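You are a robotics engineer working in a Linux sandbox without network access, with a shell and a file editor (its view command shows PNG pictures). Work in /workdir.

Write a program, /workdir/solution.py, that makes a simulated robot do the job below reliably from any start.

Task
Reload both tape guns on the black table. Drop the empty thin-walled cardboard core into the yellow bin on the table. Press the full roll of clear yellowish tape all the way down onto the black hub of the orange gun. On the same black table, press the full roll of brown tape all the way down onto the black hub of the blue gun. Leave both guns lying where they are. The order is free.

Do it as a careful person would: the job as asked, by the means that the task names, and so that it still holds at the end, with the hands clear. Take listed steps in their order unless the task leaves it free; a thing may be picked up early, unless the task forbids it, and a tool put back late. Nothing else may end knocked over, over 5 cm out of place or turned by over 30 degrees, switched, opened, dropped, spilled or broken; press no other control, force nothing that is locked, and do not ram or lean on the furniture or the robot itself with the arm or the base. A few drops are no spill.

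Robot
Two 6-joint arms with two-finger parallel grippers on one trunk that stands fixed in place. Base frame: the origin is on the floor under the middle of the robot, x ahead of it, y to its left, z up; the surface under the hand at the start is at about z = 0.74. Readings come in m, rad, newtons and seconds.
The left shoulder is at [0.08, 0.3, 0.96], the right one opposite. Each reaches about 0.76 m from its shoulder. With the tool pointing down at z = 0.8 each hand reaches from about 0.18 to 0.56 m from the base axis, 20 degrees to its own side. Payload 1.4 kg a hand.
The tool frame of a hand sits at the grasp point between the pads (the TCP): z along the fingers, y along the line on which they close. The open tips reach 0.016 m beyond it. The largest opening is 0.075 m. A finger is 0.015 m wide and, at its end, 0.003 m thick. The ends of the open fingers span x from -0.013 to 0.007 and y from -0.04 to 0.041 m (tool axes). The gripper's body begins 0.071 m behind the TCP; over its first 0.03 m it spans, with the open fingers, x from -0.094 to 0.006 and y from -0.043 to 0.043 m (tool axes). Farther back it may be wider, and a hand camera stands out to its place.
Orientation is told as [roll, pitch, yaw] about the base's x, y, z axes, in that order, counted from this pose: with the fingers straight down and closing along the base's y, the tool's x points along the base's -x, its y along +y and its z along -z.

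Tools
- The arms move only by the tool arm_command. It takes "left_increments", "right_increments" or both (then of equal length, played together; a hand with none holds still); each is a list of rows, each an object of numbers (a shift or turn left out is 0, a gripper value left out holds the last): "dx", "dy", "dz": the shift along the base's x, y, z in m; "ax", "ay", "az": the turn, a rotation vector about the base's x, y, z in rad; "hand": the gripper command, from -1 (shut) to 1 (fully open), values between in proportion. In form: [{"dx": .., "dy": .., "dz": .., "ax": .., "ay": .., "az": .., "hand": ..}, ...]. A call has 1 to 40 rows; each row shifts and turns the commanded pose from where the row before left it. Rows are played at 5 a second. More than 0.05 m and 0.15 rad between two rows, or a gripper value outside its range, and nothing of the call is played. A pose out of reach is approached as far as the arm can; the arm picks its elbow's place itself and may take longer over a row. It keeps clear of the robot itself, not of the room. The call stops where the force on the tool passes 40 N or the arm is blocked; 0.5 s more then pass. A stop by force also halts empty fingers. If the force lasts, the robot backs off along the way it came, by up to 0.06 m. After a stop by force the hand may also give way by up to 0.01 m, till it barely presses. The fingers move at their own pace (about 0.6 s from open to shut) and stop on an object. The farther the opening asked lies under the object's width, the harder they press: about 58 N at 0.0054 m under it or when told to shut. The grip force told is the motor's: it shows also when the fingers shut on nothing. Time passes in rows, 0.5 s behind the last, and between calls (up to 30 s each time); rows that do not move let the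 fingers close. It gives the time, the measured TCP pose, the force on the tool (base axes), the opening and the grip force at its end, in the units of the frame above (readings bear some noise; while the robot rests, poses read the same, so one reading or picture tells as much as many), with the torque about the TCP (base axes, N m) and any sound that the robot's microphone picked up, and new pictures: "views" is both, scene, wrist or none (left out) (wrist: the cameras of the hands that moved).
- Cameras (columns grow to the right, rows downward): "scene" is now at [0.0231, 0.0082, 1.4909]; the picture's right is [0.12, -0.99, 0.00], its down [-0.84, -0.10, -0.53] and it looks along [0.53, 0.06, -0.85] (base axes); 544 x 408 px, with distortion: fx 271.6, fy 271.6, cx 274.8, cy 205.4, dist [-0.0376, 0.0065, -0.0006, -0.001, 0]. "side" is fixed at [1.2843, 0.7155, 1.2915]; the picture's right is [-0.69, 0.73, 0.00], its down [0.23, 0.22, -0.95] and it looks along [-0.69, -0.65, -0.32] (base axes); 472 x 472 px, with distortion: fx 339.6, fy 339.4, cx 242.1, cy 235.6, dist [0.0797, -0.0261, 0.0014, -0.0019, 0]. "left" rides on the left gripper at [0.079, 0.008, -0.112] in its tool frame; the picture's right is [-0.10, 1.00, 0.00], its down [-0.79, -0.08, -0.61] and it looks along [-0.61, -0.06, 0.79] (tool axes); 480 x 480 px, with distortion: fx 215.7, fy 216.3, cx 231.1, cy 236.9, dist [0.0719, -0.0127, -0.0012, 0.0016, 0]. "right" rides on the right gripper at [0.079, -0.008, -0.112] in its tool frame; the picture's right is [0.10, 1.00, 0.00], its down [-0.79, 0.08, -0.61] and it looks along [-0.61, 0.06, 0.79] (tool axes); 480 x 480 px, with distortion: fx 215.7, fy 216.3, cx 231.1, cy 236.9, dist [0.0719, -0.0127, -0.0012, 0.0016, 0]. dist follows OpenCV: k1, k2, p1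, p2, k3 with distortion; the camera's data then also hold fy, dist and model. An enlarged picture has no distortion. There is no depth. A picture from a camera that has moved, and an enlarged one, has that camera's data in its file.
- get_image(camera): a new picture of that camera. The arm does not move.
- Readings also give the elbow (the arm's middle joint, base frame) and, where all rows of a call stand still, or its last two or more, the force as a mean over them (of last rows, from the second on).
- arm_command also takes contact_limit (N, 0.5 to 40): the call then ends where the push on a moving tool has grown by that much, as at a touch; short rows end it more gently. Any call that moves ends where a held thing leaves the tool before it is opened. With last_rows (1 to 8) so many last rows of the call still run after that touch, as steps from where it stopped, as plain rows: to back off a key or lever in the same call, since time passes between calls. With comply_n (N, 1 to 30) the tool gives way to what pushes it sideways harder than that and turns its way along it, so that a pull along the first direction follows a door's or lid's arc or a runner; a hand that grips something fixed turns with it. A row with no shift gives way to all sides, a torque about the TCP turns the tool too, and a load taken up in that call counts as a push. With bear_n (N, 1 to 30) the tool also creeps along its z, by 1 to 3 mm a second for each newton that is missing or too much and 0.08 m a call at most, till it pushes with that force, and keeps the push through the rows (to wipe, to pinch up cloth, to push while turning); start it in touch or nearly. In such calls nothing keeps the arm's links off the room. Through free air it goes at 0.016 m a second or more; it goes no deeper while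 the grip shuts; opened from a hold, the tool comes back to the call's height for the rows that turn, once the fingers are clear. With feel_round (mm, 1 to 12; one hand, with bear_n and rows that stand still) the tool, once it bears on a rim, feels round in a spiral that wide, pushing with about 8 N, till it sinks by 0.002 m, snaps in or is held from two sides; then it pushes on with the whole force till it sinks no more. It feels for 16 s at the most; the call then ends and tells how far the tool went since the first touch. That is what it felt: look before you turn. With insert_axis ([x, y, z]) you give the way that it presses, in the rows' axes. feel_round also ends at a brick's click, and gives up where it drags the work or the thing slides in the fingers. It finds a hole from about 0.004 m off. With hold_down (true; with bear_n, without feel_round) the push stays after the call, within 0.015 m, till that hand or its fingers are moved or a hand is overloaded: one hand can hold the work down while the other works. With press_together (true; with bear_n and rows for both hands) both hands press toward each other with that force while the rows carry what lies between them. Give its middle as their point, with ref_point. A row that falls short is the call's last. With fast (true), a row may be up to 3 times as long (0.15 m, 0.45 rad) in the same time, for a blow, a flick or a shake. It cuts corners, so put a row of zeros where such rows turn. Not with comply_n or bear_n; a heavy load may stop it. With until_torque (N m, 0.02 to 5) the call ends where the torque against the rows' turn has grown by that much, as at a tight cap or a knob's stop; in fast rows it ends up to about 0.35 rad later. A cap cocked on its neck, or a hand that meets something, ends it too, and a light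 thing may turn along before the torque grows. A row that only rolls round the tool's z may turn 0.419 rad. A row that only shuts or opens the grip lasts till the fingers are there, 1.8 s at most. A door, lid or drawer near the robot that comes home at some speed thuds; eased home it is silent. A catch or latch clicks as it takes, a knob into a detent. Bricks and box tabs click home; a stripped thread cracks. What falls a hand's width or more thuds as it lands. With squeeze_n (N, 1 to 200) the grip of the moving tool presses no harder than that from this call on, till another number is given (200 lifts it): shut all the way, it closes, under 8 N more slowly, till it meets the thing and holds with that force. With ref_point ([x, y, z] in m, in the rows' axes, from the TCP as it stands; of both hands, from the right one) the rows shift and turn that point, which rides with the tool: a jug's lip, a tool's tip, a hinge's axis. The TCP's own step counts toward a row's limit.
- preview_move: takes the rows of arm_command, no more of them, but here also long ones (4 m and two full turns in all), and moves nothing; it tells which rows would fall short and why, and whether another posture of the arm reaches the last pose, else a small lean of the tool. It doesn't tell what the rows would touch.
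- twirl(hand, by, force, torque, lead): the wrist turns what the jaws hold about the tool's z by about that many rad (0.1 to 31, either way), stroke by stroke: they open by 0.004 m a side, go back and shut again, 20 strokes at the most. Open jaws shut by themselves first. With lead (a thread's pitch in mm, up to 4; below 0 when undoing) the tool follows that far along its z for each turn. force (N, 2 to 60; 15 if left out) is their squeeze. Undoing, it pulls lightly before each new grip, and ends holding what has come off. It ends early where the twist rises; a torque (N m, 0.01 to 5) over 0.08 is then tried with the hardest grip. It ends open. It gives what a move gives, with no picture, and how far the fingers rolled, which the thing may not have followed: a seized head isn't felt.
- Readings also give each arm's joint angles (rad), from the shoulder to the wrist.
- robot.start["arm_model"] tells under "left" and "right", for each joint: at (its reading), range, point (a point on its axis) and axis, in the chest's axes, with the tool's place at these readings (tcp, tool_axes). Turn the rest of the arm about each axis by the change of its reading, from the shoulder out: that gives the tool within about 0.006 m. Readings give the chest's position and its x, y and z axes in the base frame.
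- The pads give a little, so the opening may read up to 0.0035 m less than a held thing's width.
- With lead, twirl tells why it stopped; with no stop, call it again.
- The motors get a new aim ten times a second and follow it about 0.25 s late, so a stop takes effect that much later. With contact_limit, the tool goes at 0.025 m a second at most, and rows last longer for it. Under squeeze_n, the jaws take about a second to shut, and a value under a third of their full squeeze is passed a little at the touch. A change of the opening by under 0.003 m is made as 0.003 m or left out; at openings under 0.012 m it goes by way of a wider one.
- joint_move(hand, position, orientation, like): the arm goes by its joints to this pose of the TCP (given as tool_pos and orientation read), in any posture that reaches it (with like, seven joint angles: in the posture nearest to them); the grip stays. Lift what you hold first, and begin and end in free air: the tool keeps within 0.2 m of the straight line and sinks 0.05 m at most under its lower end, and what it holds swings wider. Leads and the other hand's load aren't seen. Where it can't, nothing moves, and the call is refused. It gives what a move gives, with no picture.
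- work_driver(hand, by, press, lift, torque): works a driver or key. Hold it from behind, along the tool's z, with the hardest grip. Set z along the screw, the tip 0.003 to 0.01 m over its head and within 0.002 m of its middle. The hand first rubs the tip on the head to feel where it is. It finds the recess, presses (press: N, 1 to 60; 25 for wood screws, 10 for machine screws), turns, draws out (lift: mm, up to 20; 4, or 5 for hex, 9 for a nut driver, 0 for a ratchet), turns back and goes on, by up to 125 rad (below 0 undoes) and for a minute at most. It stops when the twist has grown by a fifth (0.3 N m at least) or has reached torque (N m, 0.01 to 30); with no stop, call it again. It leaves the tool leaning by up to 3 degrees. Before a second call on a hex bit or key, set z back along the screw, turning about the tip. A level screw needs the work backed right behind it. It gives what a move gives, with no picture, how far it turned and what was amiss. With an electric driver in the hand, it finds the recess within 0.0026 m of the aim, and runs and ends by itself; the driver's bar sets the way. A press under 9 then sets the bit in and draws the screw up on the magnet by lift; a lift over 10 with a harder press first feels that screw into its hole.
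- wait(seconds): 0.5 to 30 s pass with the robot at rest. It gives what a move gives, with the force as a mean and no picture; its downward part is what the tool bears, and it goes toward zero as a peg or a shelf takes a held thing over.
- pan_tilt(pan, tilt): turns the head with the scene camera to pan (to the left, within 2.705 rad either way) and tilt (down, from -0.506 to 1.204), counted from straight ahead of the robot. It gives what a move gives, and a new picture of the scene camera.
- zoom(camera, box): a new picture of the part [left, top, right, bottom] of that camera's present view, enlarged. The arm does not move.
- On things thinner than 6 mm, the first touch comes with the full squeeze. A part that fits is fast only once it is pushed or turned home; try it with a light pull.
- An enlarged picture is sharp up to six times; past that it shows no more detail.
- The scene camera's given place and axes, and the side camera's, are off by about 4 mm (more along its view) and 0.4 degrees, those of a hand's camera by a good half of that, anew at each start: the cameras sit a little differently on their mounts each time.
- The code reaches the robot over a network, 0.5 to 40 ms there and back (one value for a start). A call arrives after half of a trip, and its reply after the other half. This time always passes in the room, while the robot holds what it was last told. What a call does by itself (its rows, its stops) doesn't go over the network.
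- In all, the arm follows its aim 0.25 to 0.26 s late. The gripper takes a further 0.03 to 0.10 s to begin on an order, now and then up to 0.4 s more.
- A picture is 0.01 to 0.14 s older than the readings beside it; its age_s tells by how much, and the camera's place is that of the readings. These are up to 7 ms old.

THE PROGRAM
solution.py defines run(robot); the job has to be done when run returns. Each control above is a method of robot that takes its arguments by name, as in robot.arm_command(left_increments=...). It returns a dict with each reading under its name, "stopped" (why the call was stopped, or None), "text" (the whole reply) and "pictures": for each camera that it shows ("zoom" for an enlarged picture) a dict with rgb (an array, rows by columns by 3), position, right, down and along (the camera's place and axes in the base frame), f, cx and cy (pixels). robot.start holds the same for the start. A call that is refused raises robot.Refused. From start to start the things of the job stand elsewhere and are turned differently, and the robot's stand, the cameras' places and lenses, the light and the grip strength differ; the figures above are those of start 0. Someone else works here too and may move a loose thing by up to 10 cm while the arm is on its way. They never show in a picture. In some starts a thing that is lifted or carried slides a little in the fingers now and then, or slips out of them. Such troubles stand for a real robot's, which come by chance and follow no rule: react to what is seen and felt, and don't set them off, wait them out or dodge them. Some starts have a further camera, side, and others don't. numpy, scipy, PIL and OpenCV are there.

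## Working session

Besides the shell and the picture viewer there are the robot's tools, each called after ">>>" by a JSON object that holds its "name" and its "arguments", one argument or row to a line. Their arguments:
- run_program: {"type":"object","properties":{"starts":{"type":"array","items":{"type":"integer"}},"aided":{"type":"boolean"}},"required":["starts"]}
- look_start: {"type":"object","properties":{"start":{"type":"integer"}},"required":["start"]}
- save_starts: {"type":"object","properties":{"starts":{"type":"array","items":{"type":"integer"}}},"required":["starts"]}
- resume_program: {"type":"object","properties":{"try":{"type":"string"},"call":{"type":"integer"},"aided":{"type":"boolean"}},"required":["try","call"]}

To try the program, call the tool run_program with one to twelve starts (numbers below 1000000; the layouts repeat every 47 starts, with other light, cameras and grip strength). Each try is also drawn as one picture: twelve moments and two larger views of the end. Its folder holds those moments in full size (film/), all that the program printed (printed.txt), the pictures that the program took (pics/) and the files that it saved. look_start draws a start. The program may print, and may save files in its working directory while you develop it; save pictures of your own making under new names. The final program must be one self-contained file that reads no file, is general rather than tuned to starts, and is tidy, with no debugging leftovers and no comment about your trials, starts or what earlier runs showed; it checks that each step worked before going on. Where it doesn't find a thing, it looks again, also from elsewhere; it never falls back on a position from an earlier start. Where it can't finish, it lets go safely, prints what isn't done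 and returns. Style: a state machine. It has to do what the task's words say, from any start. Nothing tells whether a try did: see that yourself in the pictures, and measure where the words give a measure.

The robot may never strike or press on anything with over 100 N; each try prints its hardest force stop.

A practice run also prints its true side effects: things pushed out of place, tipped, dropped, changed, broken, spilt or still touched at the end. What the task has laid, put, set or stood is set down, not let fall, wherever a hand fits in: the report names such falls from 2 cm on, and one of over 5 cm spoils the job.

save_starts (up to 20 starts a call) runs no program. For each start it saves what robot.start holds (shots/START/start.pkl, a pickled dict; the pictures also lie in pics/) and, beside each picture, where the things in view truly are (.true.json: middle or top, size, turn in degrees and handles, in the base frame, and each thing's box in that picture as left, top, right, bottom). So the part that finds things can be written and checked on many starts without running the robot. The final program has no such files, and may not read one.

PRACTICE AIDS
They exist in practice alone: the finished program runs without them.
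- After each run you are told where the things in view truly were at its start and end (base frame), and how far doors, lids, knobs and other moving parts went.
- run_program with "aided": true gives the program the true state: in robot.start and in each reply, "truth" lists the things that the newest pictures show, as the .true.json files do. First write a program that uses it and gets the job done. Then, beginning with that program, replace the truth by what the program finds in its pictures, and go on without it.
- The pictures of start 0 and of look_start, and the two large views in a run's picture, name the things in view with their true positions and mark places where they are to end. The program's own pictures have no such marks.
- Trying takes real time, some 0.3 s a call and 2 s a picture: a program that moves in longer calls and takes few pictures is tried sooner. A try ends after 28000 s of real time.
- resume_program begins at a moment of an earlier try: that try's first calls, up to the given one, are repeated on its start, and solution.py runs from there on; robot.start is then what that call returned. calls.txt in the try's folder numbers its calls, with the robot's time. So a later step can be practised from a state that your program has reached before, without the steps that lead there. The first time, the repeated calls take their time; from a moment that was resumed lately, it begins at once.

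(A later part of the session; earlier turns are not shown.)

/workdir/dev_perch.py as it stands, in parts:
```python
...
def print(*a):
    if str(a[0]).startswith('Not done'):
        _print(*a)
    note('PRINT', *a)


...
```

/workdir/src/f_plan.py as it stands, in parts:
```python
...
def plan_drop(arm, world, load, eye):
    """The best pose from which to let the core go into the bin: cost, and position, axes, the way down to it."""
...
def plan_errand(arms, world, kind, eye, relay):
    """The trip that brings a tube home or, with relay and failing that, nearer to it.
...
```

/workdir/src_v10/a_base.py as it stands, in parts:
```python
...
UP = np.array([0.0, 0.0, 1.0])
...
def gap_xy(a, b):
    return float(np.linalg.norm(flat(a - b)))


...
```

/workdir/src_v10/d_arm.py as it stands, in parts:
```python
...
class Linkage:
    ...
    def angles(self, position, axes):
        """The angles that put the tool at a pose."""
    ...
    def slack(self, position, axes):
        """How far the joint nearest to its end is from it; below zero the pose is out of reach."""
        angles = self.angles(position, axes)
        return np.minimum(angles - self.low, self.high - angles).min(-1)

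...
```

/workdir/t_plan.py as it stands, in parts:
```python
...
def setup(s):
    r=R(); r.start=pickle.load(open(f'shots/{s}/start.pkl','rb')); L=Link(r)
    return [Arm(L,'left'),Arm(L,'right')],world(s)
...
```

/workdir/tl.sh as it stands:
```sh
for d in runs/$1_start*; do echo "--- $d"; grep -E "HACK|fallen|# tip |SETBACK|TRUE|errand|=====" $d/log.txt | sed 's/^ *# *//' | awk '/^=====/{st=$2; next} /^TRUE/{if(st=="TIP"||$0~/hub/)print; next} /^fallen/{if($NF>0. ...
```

```bash
cd /workdir; cat > /tmp/t3.py <<'E'
import sys; sys.path.insert(0,'/workdir')
import os; os.chdir('/workdir')
from t_plan import *
from multiprocessing import Pool
def f(s):
    arms,w=setup(s); eye=np.array([0.023,0,1.49])
    e=plan_errand(arms,w,'core',eye,True)
    if e is None: return (0,s,'NONE')
    c,(p,Q,sink)=plan_drop(e.arm,w,e.load,eye)
    top=p+sink*UP
    mid=top+Q@(e.load.centre-0.036*e.load.normal)
    return (round(gap_xy(p,e.arm.linkage.base),3),s,e.arm.name,e.goal,'sink %.3f'%sink,'mid over rim %.3f'%(mid[2]-.865),'slack %.2f'%e.arm.linkage.slack(top,Q),'elbow %.2f'%e.arm.linkage.angles(top,Q)[2])
with Pool(4) as p:
    for r in sorted(p.map(f,range(47)),reverse=True): print(*r)
E
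python3 /tmp/t3.py; rm -f log.txt
```

```text
0.738 41 right bin sink 0.070 mid over rim 0.110 slack 0.19 elbow 0.44
0.737 23 right bin sink 0.090 mid over rim 0.110 slack 0.20 elbow 0.45
0.731 0 right bin sink 0.085 mid over rim 0.125 slack 0.25 elbow 0.50
0.726 29 right bin sink 0.105 mid over rim 0.125 slack 0.30 elbow 0.55
0.725 22 right bin sink 0.105 mid over rim 0.125 slack 0.32 elbow 0.57
0.721 5 right bin sink 0.085 mid over rim 0.125 slack 0.38 elbow 0.63
0.718 4 right bin sink 0.085 mid over rim 0.125 slack 0.40 elbow 0.65
0.717 19 right bin sink 0.080 mid over rim 0.080 slack 0.17 elbow 0.42
0.715 17 right bin sink 0.080 mid over rim 0.080 slack 0.21 elbow 0.46
0.713 40 right bin sink 0.075 mid over rim 0.095 slack 0.18 elbow 0.43
0.711 31 right bin sink 0.055 mid over rim 0.095 slack 0.22 elbow 0.47
0.71 10 right bin sink 0.075 mid over rim 0.095 slack 0.22 elbow 0.47
0.709 35 right bin sink 0.075 mid over rim 0.095 slack 0.22 elbow 0.47
0.709 28 right bin sink 0.090 mid over rim 0.110 slack 0.16 elbow 0.41
0.709 13 right bin sink 0.055 mid over rim 0.095 slack 0.23 elbow 0.48
0.708 8 right bin sink 0.090 mid over rim 0.110 slack 0.15 elbow 0.40
0.706 25 right bin sink 0.070 mid over rim 0.110 slack 0.21 elbow 0.46
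0.704 2 right bin sink 0.110 mid over rim 0.110 slack 0.23 elbow 0.48
0.703 43 right bin sink 0.085 mid over rim 0.125 slack 0.18 elbow 0.43
0.7 20 right bin sink 0.105 mid over rim 0.125 slack 0.21 elbow 0.46
0.7 15 right bin sink 0.105 mid over rim 0.125 slack 0.23 elbow 0.48
0.697 18 right bin sink 0.085 mid over rim 0.125 slack 0.26 elbow 0.51
0.689 37 right bin sink 0.085 mid over rim 0.125 slack 0.37 elbow 0.62
0.684 24 right bin sink 0.100 mid over rim 0.080 slack 0.12 elbow 0.37
0.681 30 right bin sink 0.080 mid over rim 0.080 slack 0.14 elbow 0.39
0.677 34 right bin sink 0.100 mid over rim 0.080 slack 0.22 elbow 0.47
0.675 3 right bin sink 0.075 mid over rim 0.095 slack 0.17 elbow 0.42
0.673 6 right bin sink 0.095 mid over rim 0.095 slack 0.19 elbow 0.44
0.672 42 right bin sink 0.055 mid over rim 0.095 slack 0.23 elbow 0.48
0.671 45 right bin sink 0.095 mid over rim 0.095 slack 0.21 elbow 0.46
0.671 38 right bin sink 0.055 mid over rim 0.095 slack 0.23 elbow 0.48
0.67 27 right bin sink 0.090 mid over rim 0.110 slack 0.16 elbow 0.41
0.668 36 right bin sink 0.090 mid over rim 0.110 slack 0.18 elbow 0.43
0.662 21 right bin sink 0.105 mid over rim 0.125 slack 0.17 elbow 0.42
0.657 33 right bin sink 0.105 mid over rim 0.125 slack 0.25 elbow 0.50
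0.656 16 right bin sink 0.125 mid over rim 0.125 slack 0.18 elbow 0.43
0.651 12 right bin sink 0.145 mid over rim 0.125 slack 0.32 elbow 0.57
0.641 9 right bin sink 0.100 mid over rim 0.080 slack 0.09 elbow 0.34
0.64 46 right bin sink 0.090 mid over rim 0.110 slack 0.52 elbow 0.77
0.635 26 right bin sink 0.120 mid over rim 0.080 slack 0.21 elbow 0.46
0.633 14 right bin sink 0.120 mid over rim 0.080 slack 0.22 elbow 0.47
0.632 1 right bin sink 0.120 mid over rim 0.080 slack 0.24 elbow 0.49
0.629 39 right bin sink 0.115 mid over rim 0.095 slack 0.17 elbow 0.42
0.628 32 right bin sink 0.095 mid over rim 0.095 slack 0.21 elbow 0.46
0.611 11 right bin sink 0.130 mid over rim 0.110 slack 0.33 elbow 0.58
0.572 7 right bin sink 0.110 mid over rim 0.110 slack 0.20 elbow 0.45
0.568 44 right bin sink 0.110 mid over rim 0.110 slack 0.26 elbow 0.51
```

>>> {"name": "run_program", "arguments": {
  "starts": [581218,16,22,41,23,19,24,9],
  "aided": true
}}

```text
start 581218: the program ran to its end; ended at 81 s after 69 calls; force stops 28, the hardest at 40 N; side effects: parts bin was pushed out of place; spent core is still touched; picture: runs/046_start581218/film.png
truly, at the start (base frame, m): empty tape core middle [0.252, -0.164, 0.776], turned -144.0 degrees; parts bin middle [0.736, -0.426, 0.802], turned -71.0 degrees; clear tape roll middle [0.45, -0.379, 0.776], turned -90.0 degrees; orange tape gun hub top [0.447, -0.178, 0.746], turned -90.0 degrees; brown tape stock roll middle [0.449, 0.332, 0.776], turned -148.0 degrees; blue tape gun hub top [0.51, 0.07, 0.747], turned -90.0 degrees; orange gun wiper middle [0.446, -0.296, 0.782], turned to 0.0 degrees (shut -20.0, open 50.0); orange gun brake knob middle [0.447, -0.178, 0.823], turned to 0.0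 degrees (shut 0.0, open 180.0); orange gun roller middle [0.511, -0.276, 0.782], turned to -0.0 degrees (shut 0.0, open 360.0); orange gun hub middle [0.447, -0.179, 0.777], turned to -0.0 degrees (shut 0.0, open 360.0); orange gun tape guide middle [0.538, -0.258, 0.786], turned to -0.2 degrees (shut 0.0, open 38.0); orange gun hub spring middle [0.465, -0.147, 0.778], slid to -0.0 (shut 0.0, open 0.004); orange tape gun middle [0.537, -0.216, 0.782], turned -90.0 degrees; blue gun hub spring middle [0.528, 0.101, 0.778], slid to -0.0 (shut 0.0, open 0.004); blue gun brake knob middle [0.51, 0.07, 0.823], turned to 0.0 degrees (shut 0.0, open 180.0); blue gun hub middle [0.51, 0.07, 0.777], turned to -0.1 degrees (shut 0.0, open 360.0)
truly, at the end (base frame, m): empty tape core middle [0.567, -0.359, 0.878], turned 141.0 degrees; parts bin middle [0.697, -0.371, 0.802], turned -91.0 degrees; clear tape roll middle [0.45, -0.379, 0.776], turned -90.0 degrees; orange tape gun hub top [0.447, -0.178, 0.746], turned -90.0 degrees; brown tape stock roll middle [0.449, 0.332, 0.776], turned -148.0 degrees; blue tape gun hub top [0.51, 0.07, 0.747], turned -90.0 degrees; orange gun roller middle [0.511, -0.276, 0.782], turned to -0.0 degrees (shut 0.0, open 360.0); orange gun tape guide middle [0.538, -0.258, 0.786], turned to -0.2 degrees (shut 0.0, open 38.0); orange gun wiper middle [0.446, -0.296, 0.782], turned to 0.0 degrees (shut -20.0, open 50.0); orange tape gun middle [0.537, -0.216, 0.782], turned -90.0 degrees; orange gun brake knob middle [0.447, -0.178, 0.823], turned to 0.0 degrees (shut 0.0, open 180.0); orange gun hub middle [0.447, -0.179, 0.777], turned to -0.0 degrees (shut 0.0, open 360.0); orange gun hub spring middle [0.465, -0.147, 0.778], slid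 to -0.0 (shut 0.0, open 0.004); blue gun wiper middle [0.509, -0.048, 0.782], turned to -0.0 degrees (shut -20.0, open 50.0); blue gun roller middle [0.574, -0.028, 0.782], turned to 1.9 degrees (shut 0.0, open 360.0); blue gun tape guide middle [0.601, -0.01, 0.786], turned to -0.2 degrees (shut 0.0, open 38.0)
truly, parts that move: orange gun wiper turns from -20 (shut) to 50 (open) degrees: 0 at the start, 0 to 0 on the way, 0 at the end; orange gun brake knob turns from 0 (shut) to 180 (open) degrees: 0 at the start, 0 to 0 on the way, 0 at the end; orange gun roller turns from 0 (shut) to 360 (open) degrees: -0 at the start, -0 to -0 on the way, -0 at the end; orange gun hub turns from 0 (shut) to 360 (open) degrees: -0 at the start, -0 to -0 on the way, -0 at the end; orange gun tape guide turns from 0 (shut) to 38 (open) degrees: -0.2 at the start, -0.2 to -0.2 on the way, -0.2 at the end; orange gun hub spring slides from 0 (shut) to 4 (open) mm: -0 at the start, -0 to -0 on the way, -0 at the end; blue gun hub spring slides from 0 (shut) to 4 (open) mm: -0 at the start, -0 to -0 on the way, -0 at the end; blue gun brake knob turns from 0 (shut) to 180 (open) degrees: 0 at the start, 0 to 0 on the way, 0 at the end
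Not done: the empty core is not in the yellow bin.
Not done: the clear roll is not pressed home on the orange gun.
Not done: the brown roll is not pressed home on the blue gun.

start 16: the program ran to its end; ended at 83 s after 74 calls; force stops 28, the hardest at 40 N; side effects: spent core is still touched; picture: runs/046_start16/film.png
truly, at the start (base frame, m): empty tape core middle [0.252, -0.164, 0.776], turned -144.0 degrees; parts bin middle [0.736, -0.426, 0.802], turned -71.0 degrees; clear tape roll middle [0.45, -0.379, 0.776], turned -90.0 degrees; orange tape gun hub top [0.447, -0.178, 0.746], turned -90.0 degrees; brown tape stock roll middle [0.449, 0.332, 0.776], turned -148.0 degrees; blue tape gun hub top [0.51, 0.07, 0.747], turned -90.0 degrees; orange gun wiper middle [0.446, -0.296, 0.782], turned to 0.0 degrees (shut -20.0, open 50.0); orange gun brake knob middle [0.447, -0.178, 0.823], turned to 0.0 degrees (shut 0.0, open 180.0); orange gun roller middle [0.511, -0.276, 0.782], turned to -0.0 degrees (shut 0.0, open 360.0); orange gun hub middle [0.447, -0.179, 0.777], turned to -0.0 degrees (shut 0.0, open 360.0); orange gun tape guide middle [0.538, -0.258, 0.786], turned to -0.2 degrees (shut 0.0, open 38.0); orange gun hub spring middle [0.465, -0.147, 0.778], slid to -0.0 (shut 0.0, open 0.004); orange tape gun middle [0.537, -0.216, 0.782], turned -90.0 degrees; blue gun hub spring middle [0.528, 0.101, 0.778], slid to -0.0 (shut 0.0, open 0.004); blue gun brake knob middle [0.51, 0.07, 0.823], turned to 0.0 degrees (shut 0.0, open 180.0); blue gun hub middle [0.51, 0.07, 0.777], turned to -0.1 degrees (shut 0.0, open 360.0)
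truly, at the end (base frame, m): empty tape core middle [0.549, -0.38, 0.823], turned 145.0 degrees; parts bin middle [0.715, -0.398, 0.802], turned -84.0 degrees; clear tape roll middle [0.432, -0.374, 0.776], turned -87.0 degrees; orange tape gun hub top [0.447, -0.178, 0.746], turned -90.0 degrees; brown tape stock roll middle [0.449, 0.332, 0.776], turned -148.0 degrees; blue tape gun hub top [0.51, 0.07, 0.747], turned -90.0 degrees; third clear tape length middle [0.48, -0.406, 0.776], turned to -0.0 degrees (shut 0.0, open 140.0); second clear tape length middle [0.465, -0.421, 0.776], turned to -0.0 degrees (shut 0.0, open 140.0); orange gun roller middle [0.511, -0.276, 0.782], turned to -0.0 degrees (shut 0.0, open 360.0); orange gun wiper middle [0.446, -0.296, 0.782], turned to 0.0 degrees (shut -20.0, open 50.0); orange gun tape guide middle [0.538, -0.258, 0.786], turned to -0.2 degrees (shut 0.0, open 38.0); orange tape gun middle [0.537, -0.216, 0.782], turned -90.0 degrees; orange gun brake knob middle [0.447, -0.178, 0.823], turned to 0.0 degrees (shut 0.0, open 180.0); orange gun hub middle [0.447, -0.179, 0.777], turned to -0.0 degrees (shut 0.0, open 360.0); orange gun hub spring middle [0.465, -0.147, 0.778], slid to -0.0 (shut 0.0, open 0.004); blue gun wiper middle [0.509, -0.048, 0.782], turned to -0.0 degrees (shut -20.0, open 50.0)
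truly, parts that move: orange gun wiper turns from -20 (shut) to 50 (open) degrees: 0 at the start, 0 to 0 on the way, 0 at the end; orange gun brake knob turns from 0 (shut) to 180 (open) degrees: 0 at the start, 0 to 0 on the way, 0 at the end; orange gun roller turns from 0 (shut) to 360 (open) degrees: -0 at the start, -0 to -0 on the way, -0 at the end; orange gun hub turns from 0 (shut) to 360 (open) degrees: -0 at the start, -0 to -0 on the way, -0 at the end; orange gun tape guide turns from 0 (shut) to 38 (open) degrees: -0.2 at the start, -0.2 to -0.2 on the way, -0.2 at the end; orange gun hub spring slides from 0 (shut) to 4 (open) mm: -0 at the start, -0 to -0 on the way, -0 at the end; blue gun hub spring slides from 0 (shut) to 4 (open) mm: -0 at the start, -0 to -0 on the way, -0 at the end; blue gun brake knob turns from 0 (shut) to 180 (open) degrees: 0 at the start, 0 to 0 on the way, 0 at the end
Not done: the empty core is not in the yellow bin.
Not done: the clear roll is not pressed home on the orange gun.
Not done: the brown roll is not pressed home on the blue gun.

start 22: the program ran to its end; ended at 226 s after 190 calls; force stops 0; side effects: none; picture: runs/046_start22/film.png
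truly, at the start (base frame, m): empty tape core middle [0.256, -0.107, 0.776], turned -80.0 degrees; parts bin middle [0.823, -0.287, 0.802], turned 149.0 degrees; clear tape roll middle [0.422, -0.415, 0.776], turned -148.0 degrees; orange tape gun hub top [0.447, -0.078, 0.746], turned -90.0 degrees; brown tape stock roll middle [0.309, 0.453, 0.776], turned -159.0 degrees; blue tape gun hub top [0.51, 0.17, 0.747], turned -90.0 degrees; orange gun wiper middle [0.446, -0.196, 0.782], turned to 0.0 degrees (shut -20.0, open 50.0); blue gun brake knob middle [0.51, 0.17, 0.823], turned to 0.0 degrees (shut 0.0, open 180.0); first clear tape length middle [0.38, -0.454, 0.776], turned to -0.0 degrees (shut 0.0, open 140.0); blue gun hub spring middle [0.528, 0.201, 0.778], slid to -0.0 (shut 0.0, open 0.004); second clear tape length middle [0.397, -0.467, 0.776], turned to -0.0 degrees (shut 0.0, open 140.0); orange gun roller middle [0.511, -0.176, 0.782], turned to -0.0 degrees (shut 0.0, open 360.0); third clear tape length middle [0.418, -0.472, 0.776], turned to 0.0 degrees (shut 0.0, open 140.0); blue gun hub middle [0.51, 0.17, 0.777], turned to -0.1 degrees (shut 0.0, open 360.0); orange gun tape guide middle [0.538, -0.158, 0.786], turned to -0.2 degrees (shut 0.0, open 38.0); orange gun brake knob middle [0.447, -0.078, 0.823], turned to 0.0 degrees (shut 0.0, open 180.0)
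truly, at the end (base frame, m): empty tape core middle [0.827, -0.323, 0.78], turned -128.0 degrees; parts bin middle [0.823, -0.287, 0.802], turned 149.0 degrees; clear tape roll middle [0.446, -0.079, 0.782], turned -93.0 degrees; orange tape gun hub top [0.446, -0.079, 0.746], turned -89.0 degrees; brown tape stock roll middle [0.51, 0.17, 0.782], turned 128.0 degrees; blue tape gun hub top [0.509, 0.17, 0.746], turned -90.0 degrees
truly, parts that move: orange gun wiper turns from -20 (shut) to 50 (open) degrees: 0 at the start, 0 to 0 on the way, 0 at the end; blue gun brake knob turns from 0 (shut) to 180 (open) degrees: 0 at the start, 0 to 0 on the way, 0 at the end; first clear tape length turns from 0 (shut) to 140 (open) degrees: -0 at the start, -0.1 to -0 on the way, -0 at the end; blue gun hub spring slides from 0 (shut) to 4 (open) mm: -0 at the start, -0 to 1.3 on the way, 1.2 at the end; second clear tape length turns from 0 (shut) to 140 (open) degrees: -0 at the start, -0 to -0 on the way, 0 at the end; orange gun roller turns from 0 (shut) to 360 (open) degrees: -0 at the start, -0 to -0 on the way, -0 at the end; third clear tape length turns from 0 (shut) to 140 (open) degrees: 0 at the start, 0 to 0 on the way, 0 at the end; blue gun hub turns from 0 (shut) to 360 (open) degrees: -0.1 at the start, -7.3 to -0.1 on the way, -7.3 at the end

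start 41: the program ran to its end; ended at 237 s after 190 calls; force stops 0; side effects: none; picture: runs/046_start41/film.png
truly, at the start (base frame, m): empty tape core middle [0.271, -0.105, 0.776], turned -107.0 degrees; parts bin middle [0.822, -0.262, 0.802], turned 5.0 degrees; clear tape roll middle [0.548, -0.199, 0.776], turned -53.0 degrees; orange tape gun hub top [0.447, 0.022, 0.746], turned -90.0 degrees; brown tape stock roll middle [0.326, 0.554, 0.776], turned -19.0 degrees; blue tape gun hub top [0.51, 0.27, 0.747], turned -90.0 degrees; blue gun brake knob middle [0.51, 0.27, 0.823], turned to 0.0 degrees (shut 0.0, open 180.0); blue gun hub middle [0.51, 0.27, 0.777], turned to -0.1 degrees (shut 0.0, open 360.0); blue gun hub spring middle [0.528, 0.301, 0.778], slid to -0.0 (shut 0.0, open 0.004); blue gun wiper middle [0.509, 0.152, 0.782], turned to -0.0 degrees (shut -20.0, open 50.0); orange gun wiper middle [0.446, -0.096, 0.782], turned to 0.0 degrees (shut -20.0, open 50.0); blue gun roller middle [0.574, 0.172, 0.782], turned to 1.9 degrees (shut 0.0, open 360.0); blue gun tape guide middle [0.601, 0.19, 0.786], turned to -0.2 degrees (shut 0.0, open 38.0); blue tape gun middle [0.6, 0.232, 0.782], turned -90.0 degrees; orange gun roller middle [0.511, -0.076, 0.782], turned to -0.0 degrees (shut 0.0, open 360.0); orange gun hub spring middle [0.465, 0.053, 0.778], slid to -0.0 (shut 0.0, open 0.004)
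truly, at the end (base frame, m): empty tape core middle [0.836, -0.283, 0.787], turned -77.0 degrees; parts bin middle [0.822, -0.262, 0.802], turned 5.0 degrees; clear tape roll middle [0.448, 0.023, 0.782], turned -3.0 degrees; orange tape gun hub top [0.447, 0.023, 0.746], turned -90.0 degrees; brown tape stock roll middle [0.51, 0.27, 0.782], turned -77.0 degrees; blue tape gun hub top [0.51, 0.269, 0.746], turned -90.0 degrees
truly, parts that move: blue gun brake knob turns from 0 (shut) to 180 (open) degrees: 0 at the start, 0 to 0 on the way, 0 at the end; blue gun hub turns from 0 (shut) to 360 (open) degrees: -0.1 at the start, -2.1 to 0.2 on the way, -2.1 at the end; blue gun hub spring slides from 0 (shut) to 4 (open) mm: -0 at the start, -0 to 1.4 on the way, 1.2 at the end; blue gun wiper turns from -20 (shut) to 50 (open) degrees: -0 at the start, -0 to -0 on the way, 0 at the end; orange gun wiper turns from -20 (shut) to 50 (open) degrees: 0 at the start, 0 to 0 on the way, -0 at the end; blue gun roller turns from 0 (shut) to 360 (open) degrees: 1.9 at the start, 1.9 to 1.9 on the way, 1.9 at the end; blue gun tape guide turns from 0 (shut) to 38 (open) degrees: -0.2 at the start, -0.2 to -0.2 on the way, -0.2 at the end; orange gun roller turns from 0 (shut) to 360 (open) degrees: -0 at the start, -0 to -0 on the way, -0 at the end

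start 23: the program ran to its end; ended at 202 s after 171 calls; force stops 0; side effects: none; picture: runs/046_start23/film.png
truly, at the start (base frame, m): empty tape core middle [0.279, -0.322, 0.776], turned -94.0 degrees; parts bin middle [0.835, -0.262, 0.802], turned 98.0 degrees; clear tape roll middle [0.465, -0.37, 0.776], turned -20.0 degrees; orange tape gun hub top [0.447, -0.078, 0.746], turned -90.0 degrees; brown tape stock roll middle [0.517, 0.392, 0.776], turned 61.0 degrees; blue tape gun hub top [0.51, 0.17, 0.747], turned -90.0 degrees; eighth clear tape length middle [0.42, -0.334, 0.776], turned to 0.0 degrees (shut 0.0, open 140.0); seventh clear tape length middle [0.436, -0.32, 0.776], turned to 0.0 degrees (shut 0.0, open 140.0); clear tape end middle [0.41, -0.353, 0.776], turned to 0.0 degrees (shut 0.0, open 140.0); fourth clear tape length middle [0.497, -0.323, 0.776], turned to 0.0 degrees (shut 0.0, open 140.0); orange gun wiper middle [0.446, -0.196, 0.782], turned to 0.0 degrees (shut -20.0, open 50.0); blue gun brake knob middle [0.51, 0.17, 0.823], turned to 0.0 degrees (shut 0.0, open 180.0); blue gun hub spring middle [0.528, 0.201, 0.778], slid to -0.0 (shut 0.0, open 0.004); orange gun roller middle [0.511, -0.176, 0.782], turned to -0.0 degrees (shut 0.0, open 360.0); blue gun hub middle [0.51, 0.17, 0.777], turned to -0.1 degrees (shut 0.0, open 360.0); orange gun tape guide middle [0.538, -0.158, 0.786], turned to -0.2 degrees (shut 0.0, open 38.0)
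truly, at the end (base frame, m): empty tape core middle [0.803, -0.247, 0.787], turned -151.0 degrees; parts bin middle [0.835, -0.262, 0.802], turned 98.0 degrees; clear tape roll middle [0.447, -0.079, 0.782], turned -11.0 degrees; orange tape gun hub top [0.446, -0.079, 0.746], turned -90.0 degrees; brown tape stock roll middle [0.51, 0.17, 0.782], turned 34.0 degrees; blue tape gun hub top [0.509, 0.169, 0.746], turned -90.0 degrees
truly, parts that move: eighth clear tape length turns from 0 (shut) to 140 (open) degrees: 0 at the start, 0 to 0 on the way, -0 at the end; seventh clear tape length turns from 0 (shut) to 140 (open) degrees: 0 at the start, 0 to 0 on the way, 0 at the end; clear tape end turns from 0 (shut) to 140 (open) degrees: 0 at the start, 0 to 0 on the way, 0 at the end; fourth clear tape length turns from 0 (shut) to 140 (open) degrees: 0 at the start, 0 to 0 on the way, -0 at the end; orange gun wiper turns from -20 (shut) to 50 (open) degrees: 0 at the start, 0 to 0 on the way, 0 at the end; blue gun brake knob turns from 0 (shut) to 180 (open) degrees: 0 at the start, 0 to 0 on the way, 0 at the end; blue gun hub spring slides from 0 (shut) to 4 (open) mm: -0 at the start, -0 to 1.9 on the way, 1.6 at the end; orange gun roller turns from 0 (shut) to 360 (open) degrees: -0 at the start, -0 to -0 on the way, -0 at the end

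start 19: the program ran to its end; ended at 224 s after 193 calls; force stops 0; side effects: none; picture: runs/046_start19/film.png
truly, at the start (base frame, m): empty tape core middle [0.342, -0.308, 0.776], turned 175.0 degrees; parts bin middle [0.815, -0.34, 0.802], turned 129.0 degrees; clear tape roll middle [0.437, -0.482, 0.776], turned 146.0 degrees; orange tape gun hub top [0.447, -0.128, 0.746], turned -90.0 degrees; brown tape stock roll middle [0.273, 0.363, 0.776], turned -141.0 degrees; blue tape gun hub top [0.51, 0.12, 0.747], turned -90.0 degrees; orange gun wiper middle [0.446, -0.246, 0.782], turned to 0.0 degrees (shut -20.0, open 50.0); orange gun roller middle [0.511, -0.226, 0.782], turned to -0.0 degrees (shut 0.0, open 360.0); orange gun brake knob middle [0.447, -0.128, 0.823], turned to 0.0 degrees (shut 0.0, open 180.0); first clear tape length middle [0.384, -0.459, 0.776], turned to -0.0 degrees (shut 0.0, open 140.0); orange gun tape guide middle [0.538, -0.208, 0.786], turned to -0.2 degrees (shut 0.0, open 38.0); orange gun hub middle [0.447, -0.129, 0.777], turned to -0.0 degrees (shut 0.0, open 360.0); second clear tape length middle [0.38, -0.48, 0.776], turned to -0.0 degrees (shut 0.0, open 140.0); blue gun brake knob middle [0.51, 0.12, 0.823], turned to 0.0 degrees (shut 0.0, open 180.0); blue gun hub spring middle [0.528, 0.151, 0.778], slid to -0.0 (shut 0.0, open 0.004); blue gun hub middle [0.51, 0.12, 0.777], turned to -0.1 degrees (shut 0.0, open 360.0)
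truly, at the end (base frame, m): empty tape core middle [0.824, -0.354, 0.78], turned 149.0 degrees; parts bin middle [0.815, -0.34, 0.802], turned 130.0 degrees; clear tape roll middle [0.448, -0.128, 0.782], turned 160.0 degrees; orange tape gun hub top [0.448, -0.128, 0.746], turned -90.0 degrees; brown tape stock roll middle [0.509, 0.119, 0.782], turned -117.0 degrees; blue tape gun hub top [0.509, 0.118, 0.746], turned -89.0 degrees
truly, parts that move: orange gun wiper turns from -20 (shut) to 50 (open) degrees: 0 at the start, 0 to 0 on the way, 0 at the end; orange gun roller turns from 0 (shut) to 360 (open) degrees: -0 at the start, -0 to -0 on the way, -0 at the end; orange gun brake knob turns from 0 (shut) to 180 (open) degrees: 0 at the start, 0 to 0 on the way, 0 at the end; first clear tape length turns from 0 (shut) to 140 (open) degrees: -0 at the start, -0.1 to -0 on the way, -0 at the end; orange gun tape guide turns from 0 (shut) to 38 (open) degrees: -0.2 at the start, -0.2 to -0.2 on the way, -0.2 at the end; orange gun hub turns from 0 (shut) to 360 (open) degrees: -0 at the start, -4.7 to 0.3 on the way, -4.5 at the end; second clear tape length turns from 0 (shut) to 140 (open) degrees: -0 at the start, -0.1 to -0 on the way, 0 at the end; blue gun brake knob turns from 0 (shut) to 180 (open) degrees: 0 at the start, 0 to 0 on the way, 0 at the end

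start 24: the program ran to its end; ended at 215 s after 175 calls; force stops 0; side effects: none; picture: runs/046_start24/film.png
truly, at the start (base frame, m): empty tape core middle [0.297, -0.154, 0.776], turned -169.0 degrees; parts bin middle [0.76, -0.382, 0.802], turned -178.0 degrees; clear tape roll middle [0.509, -0.313, 0.776], turned -26.0 degrees; orange tape gun hub top [0.497, -0.028, 0.746], turned -90.0 degrees; brown tape stock roll middle [0.337, 0.413, 0.776], turned -5.0 degrees; blue tape gun hub top [0.56, 0.22, 0.747], turned -90.0 degrees; clear tape end middle [0.456, -0.291, 0.776], turned to 0.0 degrees (shut 0.0, open 140.0); eighth clear tape length middle [0.468, -0.273, 0.776], turned to 0.0 degrees (shut 0.0, open 140.0); fourth clear tape length middle [0.546, -0.269, 0.776], turned to 0.0 degrees (shut 0.0, open 140.0); blue gun brake knob middle [0.56, 0.22, 0.823], turned to 0.0 degrees (shut 0.0, open 180.0); orange gun wiper middle [0.496, -0.146, 0.782], turned to 0.0 degrees (shut -20.0, open 50.0); blue gun hub middle [0.56, 0.22, 0.777], turned to -0.1 degrees (shut 0.0, open 360.0); blue gun hub spring middle [0.578, 0.251, 0.778], slid to -0.0 (shut 0.0, open 0.004); orange gun roller middle [0.561, -0.126, 0.782], turned to -0.0 degrees (shut 0.0, open 360.0); orange gun tape guide middle [0.588, -0.108, 0.786], turned to -0.2 degrees (shut 0.0, open 38.0); orange gun brake knob middle [0.497, -0.028, 0.823], turned to 0.0 degrees (shut 0.0, open 180.0)
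truly, at the end (base frame, m): empty tape core middle [0.784, -0.339, 0.78], turned 157.0 degrees; parts bin middle [0.76, -0.382, 0.802], turned -178.0 degrees; clear tape roll middle [0.495, -0.03, 0.782], turned -25.0 degrees; orange tape gun hub top [0.494, -0.031, 0.746], turned -89.0 degrees; brown tape stock roll middle [0.56, 0.22, 0.782], turned -62.0 degrees; blue tape gun hub top [0.56, 0.219, 0.746], turned -90.0 degrees
truly, parts that move: clear tape end turns from 0 (shut) to 140 (open) degrees: 0 at the start, 0 to 0 on the way, 0 at the end; eighth clear tape length turns from 0 (shut) to 140 (open) degrees: 0 at the start, 0 to 0 on the way, 0 at the end; fourth clear tape length turns from 0 (shut) to 140 (open) degrees: 0 at the start, 0 to 0 on the way, 0 at the end; blue gun brake knob turns from 0 (shut) to 180 (open) degrees: 0 at the start, 0 to 0 on the way, 0 at the end; orange gun wiper turns from -20 (shut) to 50 (open) degrees: 0 at the start, 0 to 0 on the way, 0 at the end; blue gun hub turns from 0 (shut) to 360 (open) degrees: -0.1 at the start, -1.9 to -0 on the way, -1.8 at the end; blue gun hub spring slides from 0 (shut) to 4 (open) mm: -0 at the start, -0 to 2.4 on the way, 1.6 at the end; orange gun roller turns from 0 (shut) to 360 (open) degrees: -0 at the start, -0 to -0 on the way, -0 at the end

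start 9: the program ran to its end; ended at 194 s after 167 calls; force stops 0; side effects: none; picture: runs/046_start9/film.png
truly, at the start (base frame, m): empty tape core middle [0.327, -0.269, 0.776], turned -10.0 degrees; parts bin middle [0.714, -0.393, 0.802], turned -3.0 degrees; clear tape roll middle [0.531, -0.355, 0.776], turned -131.0 degrees; orange tape gun hub top [0.447, -0.128, 0.746], turned -90.0 degrees; brown tape stock roll middle [0.343, 0.319, 0.776], turned -104.0 degrees; blue tape gun hub top [0.51, 0.12, 0.747], turned -90.0 degrees; orange gun wiper middle [0.446, -0.246, 0.782], turned to 0.0 degrees (shut -20.0, open 50.0); orange gun roller middle [0.511, -0.226, 0.782], turned to -0.0 degrees (shut 0.0, open 360.0); first clear tape length middle [0.502, -0.405, 0.776], turned to -0.0 degrees (shut 0.0, open 140.0); orange gun brake knob middle [0.447, -0.128, 0.823], turned to 0.0 degrees (shut 0.0, open 180.0); orange gun tape guide middle [0.538, -0.208, 0.786], turned to -0.2 degrees (shut 0.0, open 38.0); second clear tape length middle [0.522, -0.412, 0.776], turned to -0.0 degrees (shut 0.0, open 140.0); orange gun hub middle [0.447, -0.129, 0.777], turned to -0.0 degrees (shut 0.0, open 360.0); third clear tape length middle [0.544, -0.411, 0.776], turned to 0.0 degrees (shut 0.0, open 140.0); blue gun brake knob middle [0.51, 0.12, 0.823], turned to 0.0 degrees (shut 0.0, open 180.0); fourth clear tape length middle [0.563, -0.403, 0.776], turned to 0.0 degrees (shut 0.0, open 140.0)
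truly, at the end (base frame, m): empty tape core middle [0.741, -0.382, 0.78], turned -54.0 degrees; parts bin middle [0.714, -0.393, 0.802], turned -3.0 degrees; clear tape roll middle [0.447, -0.128, 0.782], turned -147.0 degrees; orange tape gun hub top [0.446, -0.129, 0.746], turned -90.0 degrees; brown tape stock roll middle [0.51, 0.12, 0.782], turned -135.0 degrees; blue tape gun hub top [0.51, 0.12, 0.746], turned -90.0 degrees
truly, parts that move: orange gun wiper turns from -20 (shut) to 50 (open) degrees: 0 at the start, 0 to 0 on the way, 0 at the end; orange gun roller turns from 0 (shut) to 360 (open) degrees: -0 at the start, -0 to -0 on the way, -0 at the end; first clear tape length turns from 0 (shut) to 140 (open) degrees: -0 at the start, -0.1 to -0 on the way, -0 at the end; orange gun brake knob turns from 0 (shut) to 180 (open) degrees: 0 at the start, 0 to 0 on the way, 0 at the end; orange gun tape guide turns from 0 (shut) to 38 (open) degrees: -0.2 at the start, -0.2 to -0.2 on the way, -0.2 at the end; second clear tape length turns from 0 (shut) to 140 (open) degrees: -0 at the start, -0 to -0 on the way, 0 at the end; orange gun hub turns from 0 (shut) to 360 (open) degrees: -0 at the start, -12.4 to -0 on the way, -12.4 at the end; third clear tape length turns from 0 (shut) to 140 (open) degrees: 0 at the start, 0 to 0 on the way, 0 at the end
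```

```bash
cd /workdir; cp solution_v10.py.bak solution.py; for s in 581218 16; do echo "--- $s"; grep -A22 "===== DROP" runs/046_start$s/log.txt | sed 's/^ *# //' | cut -c1-420 | head -30; done
```

```text
--- 581218
===== DROP core
way 79.312 low 0.0 z 0.886 1.111 1.123 1.001 1.001
22 arm_command r n36 t36.9 pos[0.6928, -0.4724, 1.0142] gap 0.0046 F[-14.6, 6.6, -4.6]
   TRUE core [0.677, -0.405, 0.904] t16 yNone
23 get_image scene
   TRUE core [0.676, -0.405, 0.904] t16 yNone
new paint yellow 0 3944
24 get_image right
load [-4.6 41.9  1.4] [-32.9  -1.2 -46.9] depth 17.771 0.744
25 zoom scene
held 0.025 None
26 zoom scene
   TRUE core [0.686, -0.408, 0.941] t19 yNone
held 0.05 (array([-18.4,  18.5, -44.4]), 0.8555555555555555)
drop shift [ 18.4 -18.5  44.4] sink 0.09 aim [-30.2   0.4 141.6]
27 arm_command r n4 t39.6 pos[0.6878, -0.4733, 0.9732] gap 0.0046 F[13.8, -6.1, 1.2] !! stopped in row 2 (right hand): the force on the tool passed its limit at 40 N (the readings are from after the stop); the commanded pose is now the measured one []
   TRUE core [0.677, -0.408, 0.906] t17 yNone | bin [0.735, -0.424, 0.802] t0 y-72.0
SETBACK the right arm stopped: stopped in row 2 (right hand): the force on the tool passed its limit at 40 N (the readings are from after the stop); the commanded pose is now the measured one
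PRINT Setback in DROP: the right arm stopped: stopped in row 2 (right hand): the force on the tool passed its limit at 40 N (the readings are from after the stop); the commanded pose is now the measured one.
===== RECOVER core
28 arm_command r n2 t40.5 pos[0.6839, -0.4709, 0.9869] gap 0.0046 F[-16.8, 6.4, -7.7]
   TRUE core [0.674, -0.407, 0.92] t17 yNone
29 arm_command r n2 t41.4 pos[0.6764, -0.4669, 0.9631] gap 0.0046 F[12.2, -4.6, 0.3] !! stopped in row 2 (right hand): the force on the tool passed its limit at 40 N (the readings are from after the stop); the commanded pose is now the measured one []
--- 16
===== DROP core
way 78.133 low 0.0 z 0.881 1.091 1.106 1.0 1.0
23 arm_command r n35 t37.0 pos[0.696, -0.4683, 0.9946] gap 0.0051 F[-7.3, 2.8, -3.4]
   TRUE core [0.698, -0.411, 0.921] t16 yNone
24 get_image scene
new paint yellow 0 3381
25 get_image right
load [-3.4 40.7 -6.4] [-31.9  -1.3 -47.6] depth 23.494 0.667
26 zoom scene
   TRUE core [0.701, -0.411, 0.928] t17 yNone
held 0.025 None
27 zoom scene
   TRUE core [0.702, -0.413, 0.934] t17 yNone
held 0.05 (array([  1.2,  12.5, -34.9]), 0.8555555555555555)
drop shift [ -1.2 -12.5  34.9] sink 0.09 aim [-30.5   0.4 143.8]
28 arm_command r n4 t40.3 pos[0.6898, -0.4834, 0.9838] gap 0.0051 F[4.9, -1.3, -2.3] !! stopped in row 4 (right hand): the force on the tool passed its limit at 40 N (the readings are from after the stop); the commanded pose is now the measured one []
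   TRUE core [0.676, -0.42, 0.897] t12 yNone
SETBACK the right arm stopped: stopped in row 4 (right hand): the force on the tool passed its limit at 40 N (the readings are from after the stop); the commanded pose is now the measured one
PRINT Setback in DROP: the right arm stopped: stopped in row 4 (right hand): the force on the tool passed its limit at 40 N (the readings are from after the stop); the commanded pose is now the measured one.
===== RECOVER core
29 arm_command r n2 t41.2 pos[0.6844, -0.4811, 0.9663] gap 0.0051 F[12.5, -4.9, 2.2] !! stopped in row 2 (right hand): the force on the tool passed its limit at 40 N (the readings are from after the stop); the commanded pose is now the measured one []
   TRUE core [0.675, -0.42, 0.896] t12 yNone
SETBACK the right arm stopped: stopped in row 2 (right hand): the force on the tool passed its limit at 40 N (the readings are from after the stop); the commanded pose is now the measured one
```

View /workdir/runs/046_start16/film.png

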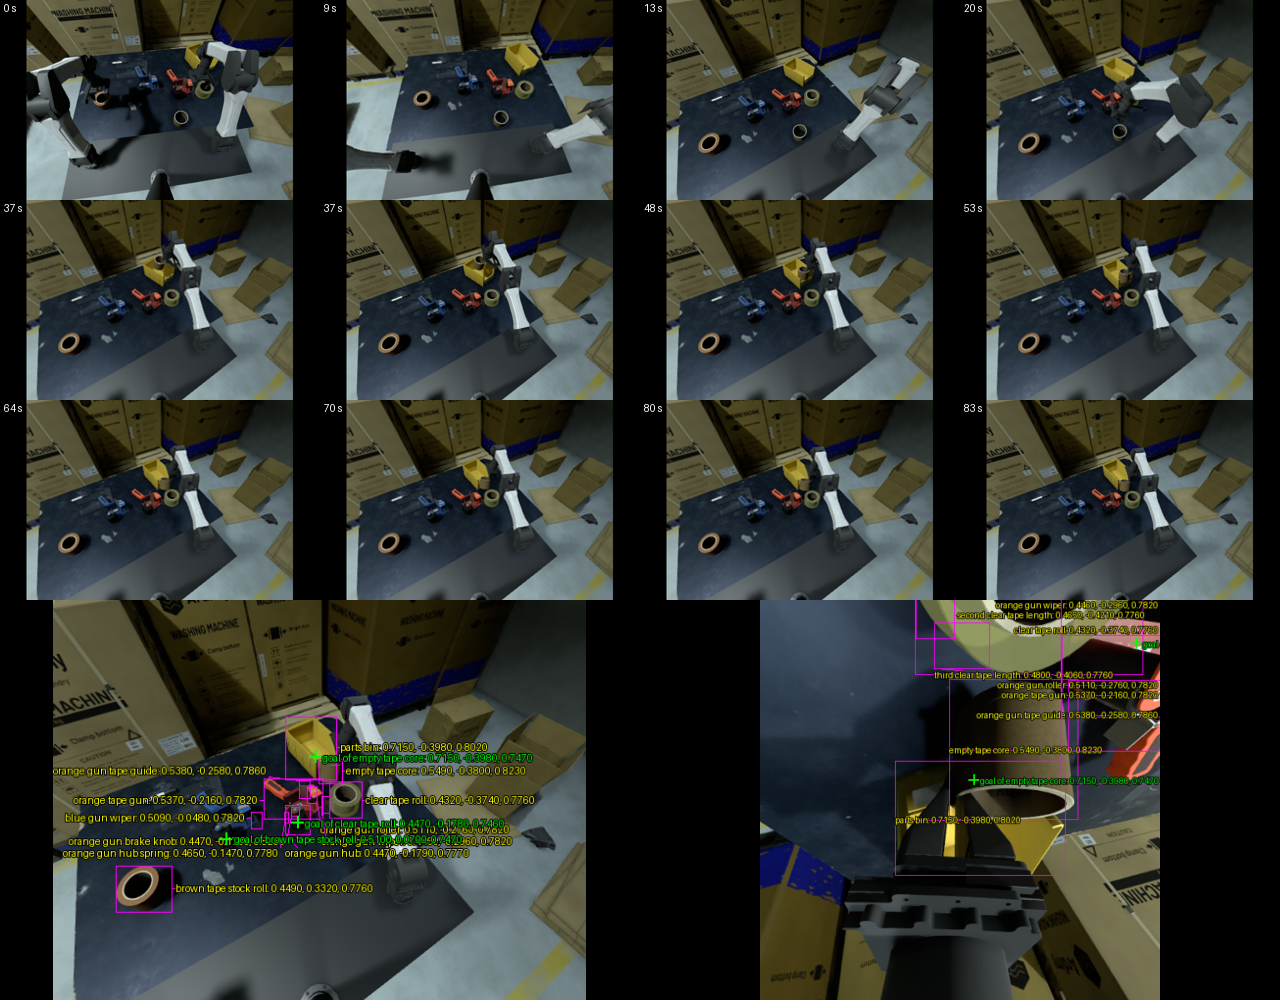

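```bash
cd /workdir; grep -A75 "===== DROP" runs/046_start16/log.txt | sed 's/^ *# //' | grep "arm_command\|TRUE" | cut -c1-130 | head -50; cat > solution.py <<'E'
import time
def show(r):
    p = r['pictures']['right']
    out = [[round(v * 1000) for v in p['position']], [round(v, 3) for v in p['along']], p.get('age_s')]
    for t in r.get('truth', []):
        if t['name'] in ('empty tape core',):
            out += [t['centre'], t['tilt']]
    print(*out)


def run(robot):
    for i in range(16):
        show(robot.get_image(camera="right"))
        time.sleep(0.03)
    for j in range(3):
        r = robot.wait(seconds=2)
        print(r['time_s'], r['right_wrist_force'], r['right_joint angles'])
        for i in range(6):
            show(robot.get_image(camera="right"))
            time.sleep(0.06)
E
```

```text
23 arm_command r n35 t37.0 pos[0.696, -0.4683, 0.9946] gap 0.0051 F[-7.3, 2.8, -3.4]
   TRUE core [0.698, -0.411, 0.921] t16 yNone
   TRUE core [0.701, -0.411, 0.928] t17 yNone
   TRUE core [0.702, -0.413, 0.934] t17 yNone
28 arm_command r n4 t40.3 pos[0.6898, -0.4834, 0.9838] gap 0.0051 F[4.9, -1.3, -2.3] !! stopped in row 4 (right hand): the force o
   TRUE core [0.676, -0.42, 0.897] t12 yNone
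29 arm_command r n2 t41.2 pos[0.6844, -0.4811, 0.9663] gap 0.0051 F[12.5, -4.9, 2.2] !! stopped in row 2 (right hand): the force o
   TRUE core [0.675, -0.42, 0.896] t12 yNone
30 arm_command r n2 t42.1 pos[0.6798, -0.4796, 0.9605] gap 0.0051 F[-24.4, 8.8, -10.6]
   TRUE core [0.67, -0.419, 0.896] t11 yNone | bin [0.735, -0.425, 0.802] t0 y-71.0
31 arm_command r n3 t42.9 pos[0.6732, -0.4798, 0.9414] gap 0.0051 F[7.1, -1.8, -0.8] !! stopped in row 2 (right hand): the force o
   TRUE core [0.662, -0.418, 0.879] t10 yNone | bin [0.73, -0.418, 0.802] t0 y-74.0
32 arm_command r n2 t43.9 pos[0.6727, -0.4789, 0.9463] gap 0.0051 F[-17.5, 6.2, -7.8]
   TRUE core [0.66, -0.417, 0.883] t10 yNone
33 arm_command r n3 t44.8 pos[0.6616, -0.4763, 0.9285] gap 0.0051 F[7.1, -2.6, -0.1] !! stopped in row 2 (right hand): the force o
   TRUE core [0.648, -0.414, 0.872] t9 yNone | bin [0.728, -0.415, 0.802] t0 y-76.0
34 arm_command r n2 t45.7 pos[0.6616, -0.4762, 0.94] gap 0.0051 F[-10.8, 4.0, -5.3]
   TRUE core [0.647, -0.414, 0.881] t9 yNone
35 arm_command r n2 t46.5 pos[0.6479, -0.4725, 0.9129] gap 0.0051 F[-2.6, 1.7, -4.5] !! stopped in row 2 (right hand): the force o
   TRUE core [0.631, -0.409, 0.859] t10 yNone | bin [0.722, -0.408, 0.802] t0 y-79.0
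36 arm_command r n2 t47.7 pos[0.6438, -0.4715, 0.914] gap 0.0051 F[9.6, -3.5, 1.5] !! stopped in row 2 (right hand): the force on 
   TRUE core [0.63, -0.408, 0.87] t10 yNone
37 arm_command r n2 t48.6 pos[0.6405, -0.4701, 0.9259] gap 0.0051 F[-24.2, 9.6, -9.1]
   TRUE core [0.623, -0.406, 0.873] t11 yNone
38 arm_command r n2 t49.4 pos[0.6369, -0.4697, 0.9143] gap 0.0051 F[14.0, -5.9, 1.0] !! stopped in row 2 (right hand): the force o
   TRUE core [0.623, -0.406, 0.87] t11 yNone | bin [0.719, -0.405, 0.802] t0 y-81.0
39 arm_command r n2 t50.3 pos[0.6354, -0.4684, 0.9278] gap 0.0051 F[-18.4, 7.6, -7.4]
   TRUE core [0.617, -0.404, 0.876] t12 yNone
40 arm_command r n2 t51.2 pos[0.6259, -0.4646, 0.9039] gap 0.0051 F[2.7, -1.0, -1.7] !! stopped in row 2 (right hand): the force o
   TRUE core [0.606, -0.401, 0.858] t14 yNone | bin [0.712, -0.4, 0.802] t0 y-83.0
41 arm_command r n2 t52.5 pos[0.6185, -0.4629, 0.9023] gap 0.0051 F[14.4, -5.1, 0.8] !! stopped in row 2 (right hand): the force o
   TRUE core [0.602, -0.4, 0.864] t15 yNone
42 arm_command r n2 t53.4 pos[0.6173, -0.4621, 0.9227] gap 0.0051 F[-20.2, 7.1, -6.7]
   TRUE core [0.597, -0.398, 0.876] t15 yNone
43 arm_command r n2 t54.2 pos[0.6091, -0.4605, 0.9037] gap 0.0051 F[3.3, -1.2, -1.8] !! stopped in row 2 (right hand): the force o
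   TRUE core [0.585, -0.395, 0.856] t18 yNone | bin [0.712, -0.398, 0.802] t0 y-84.0
```

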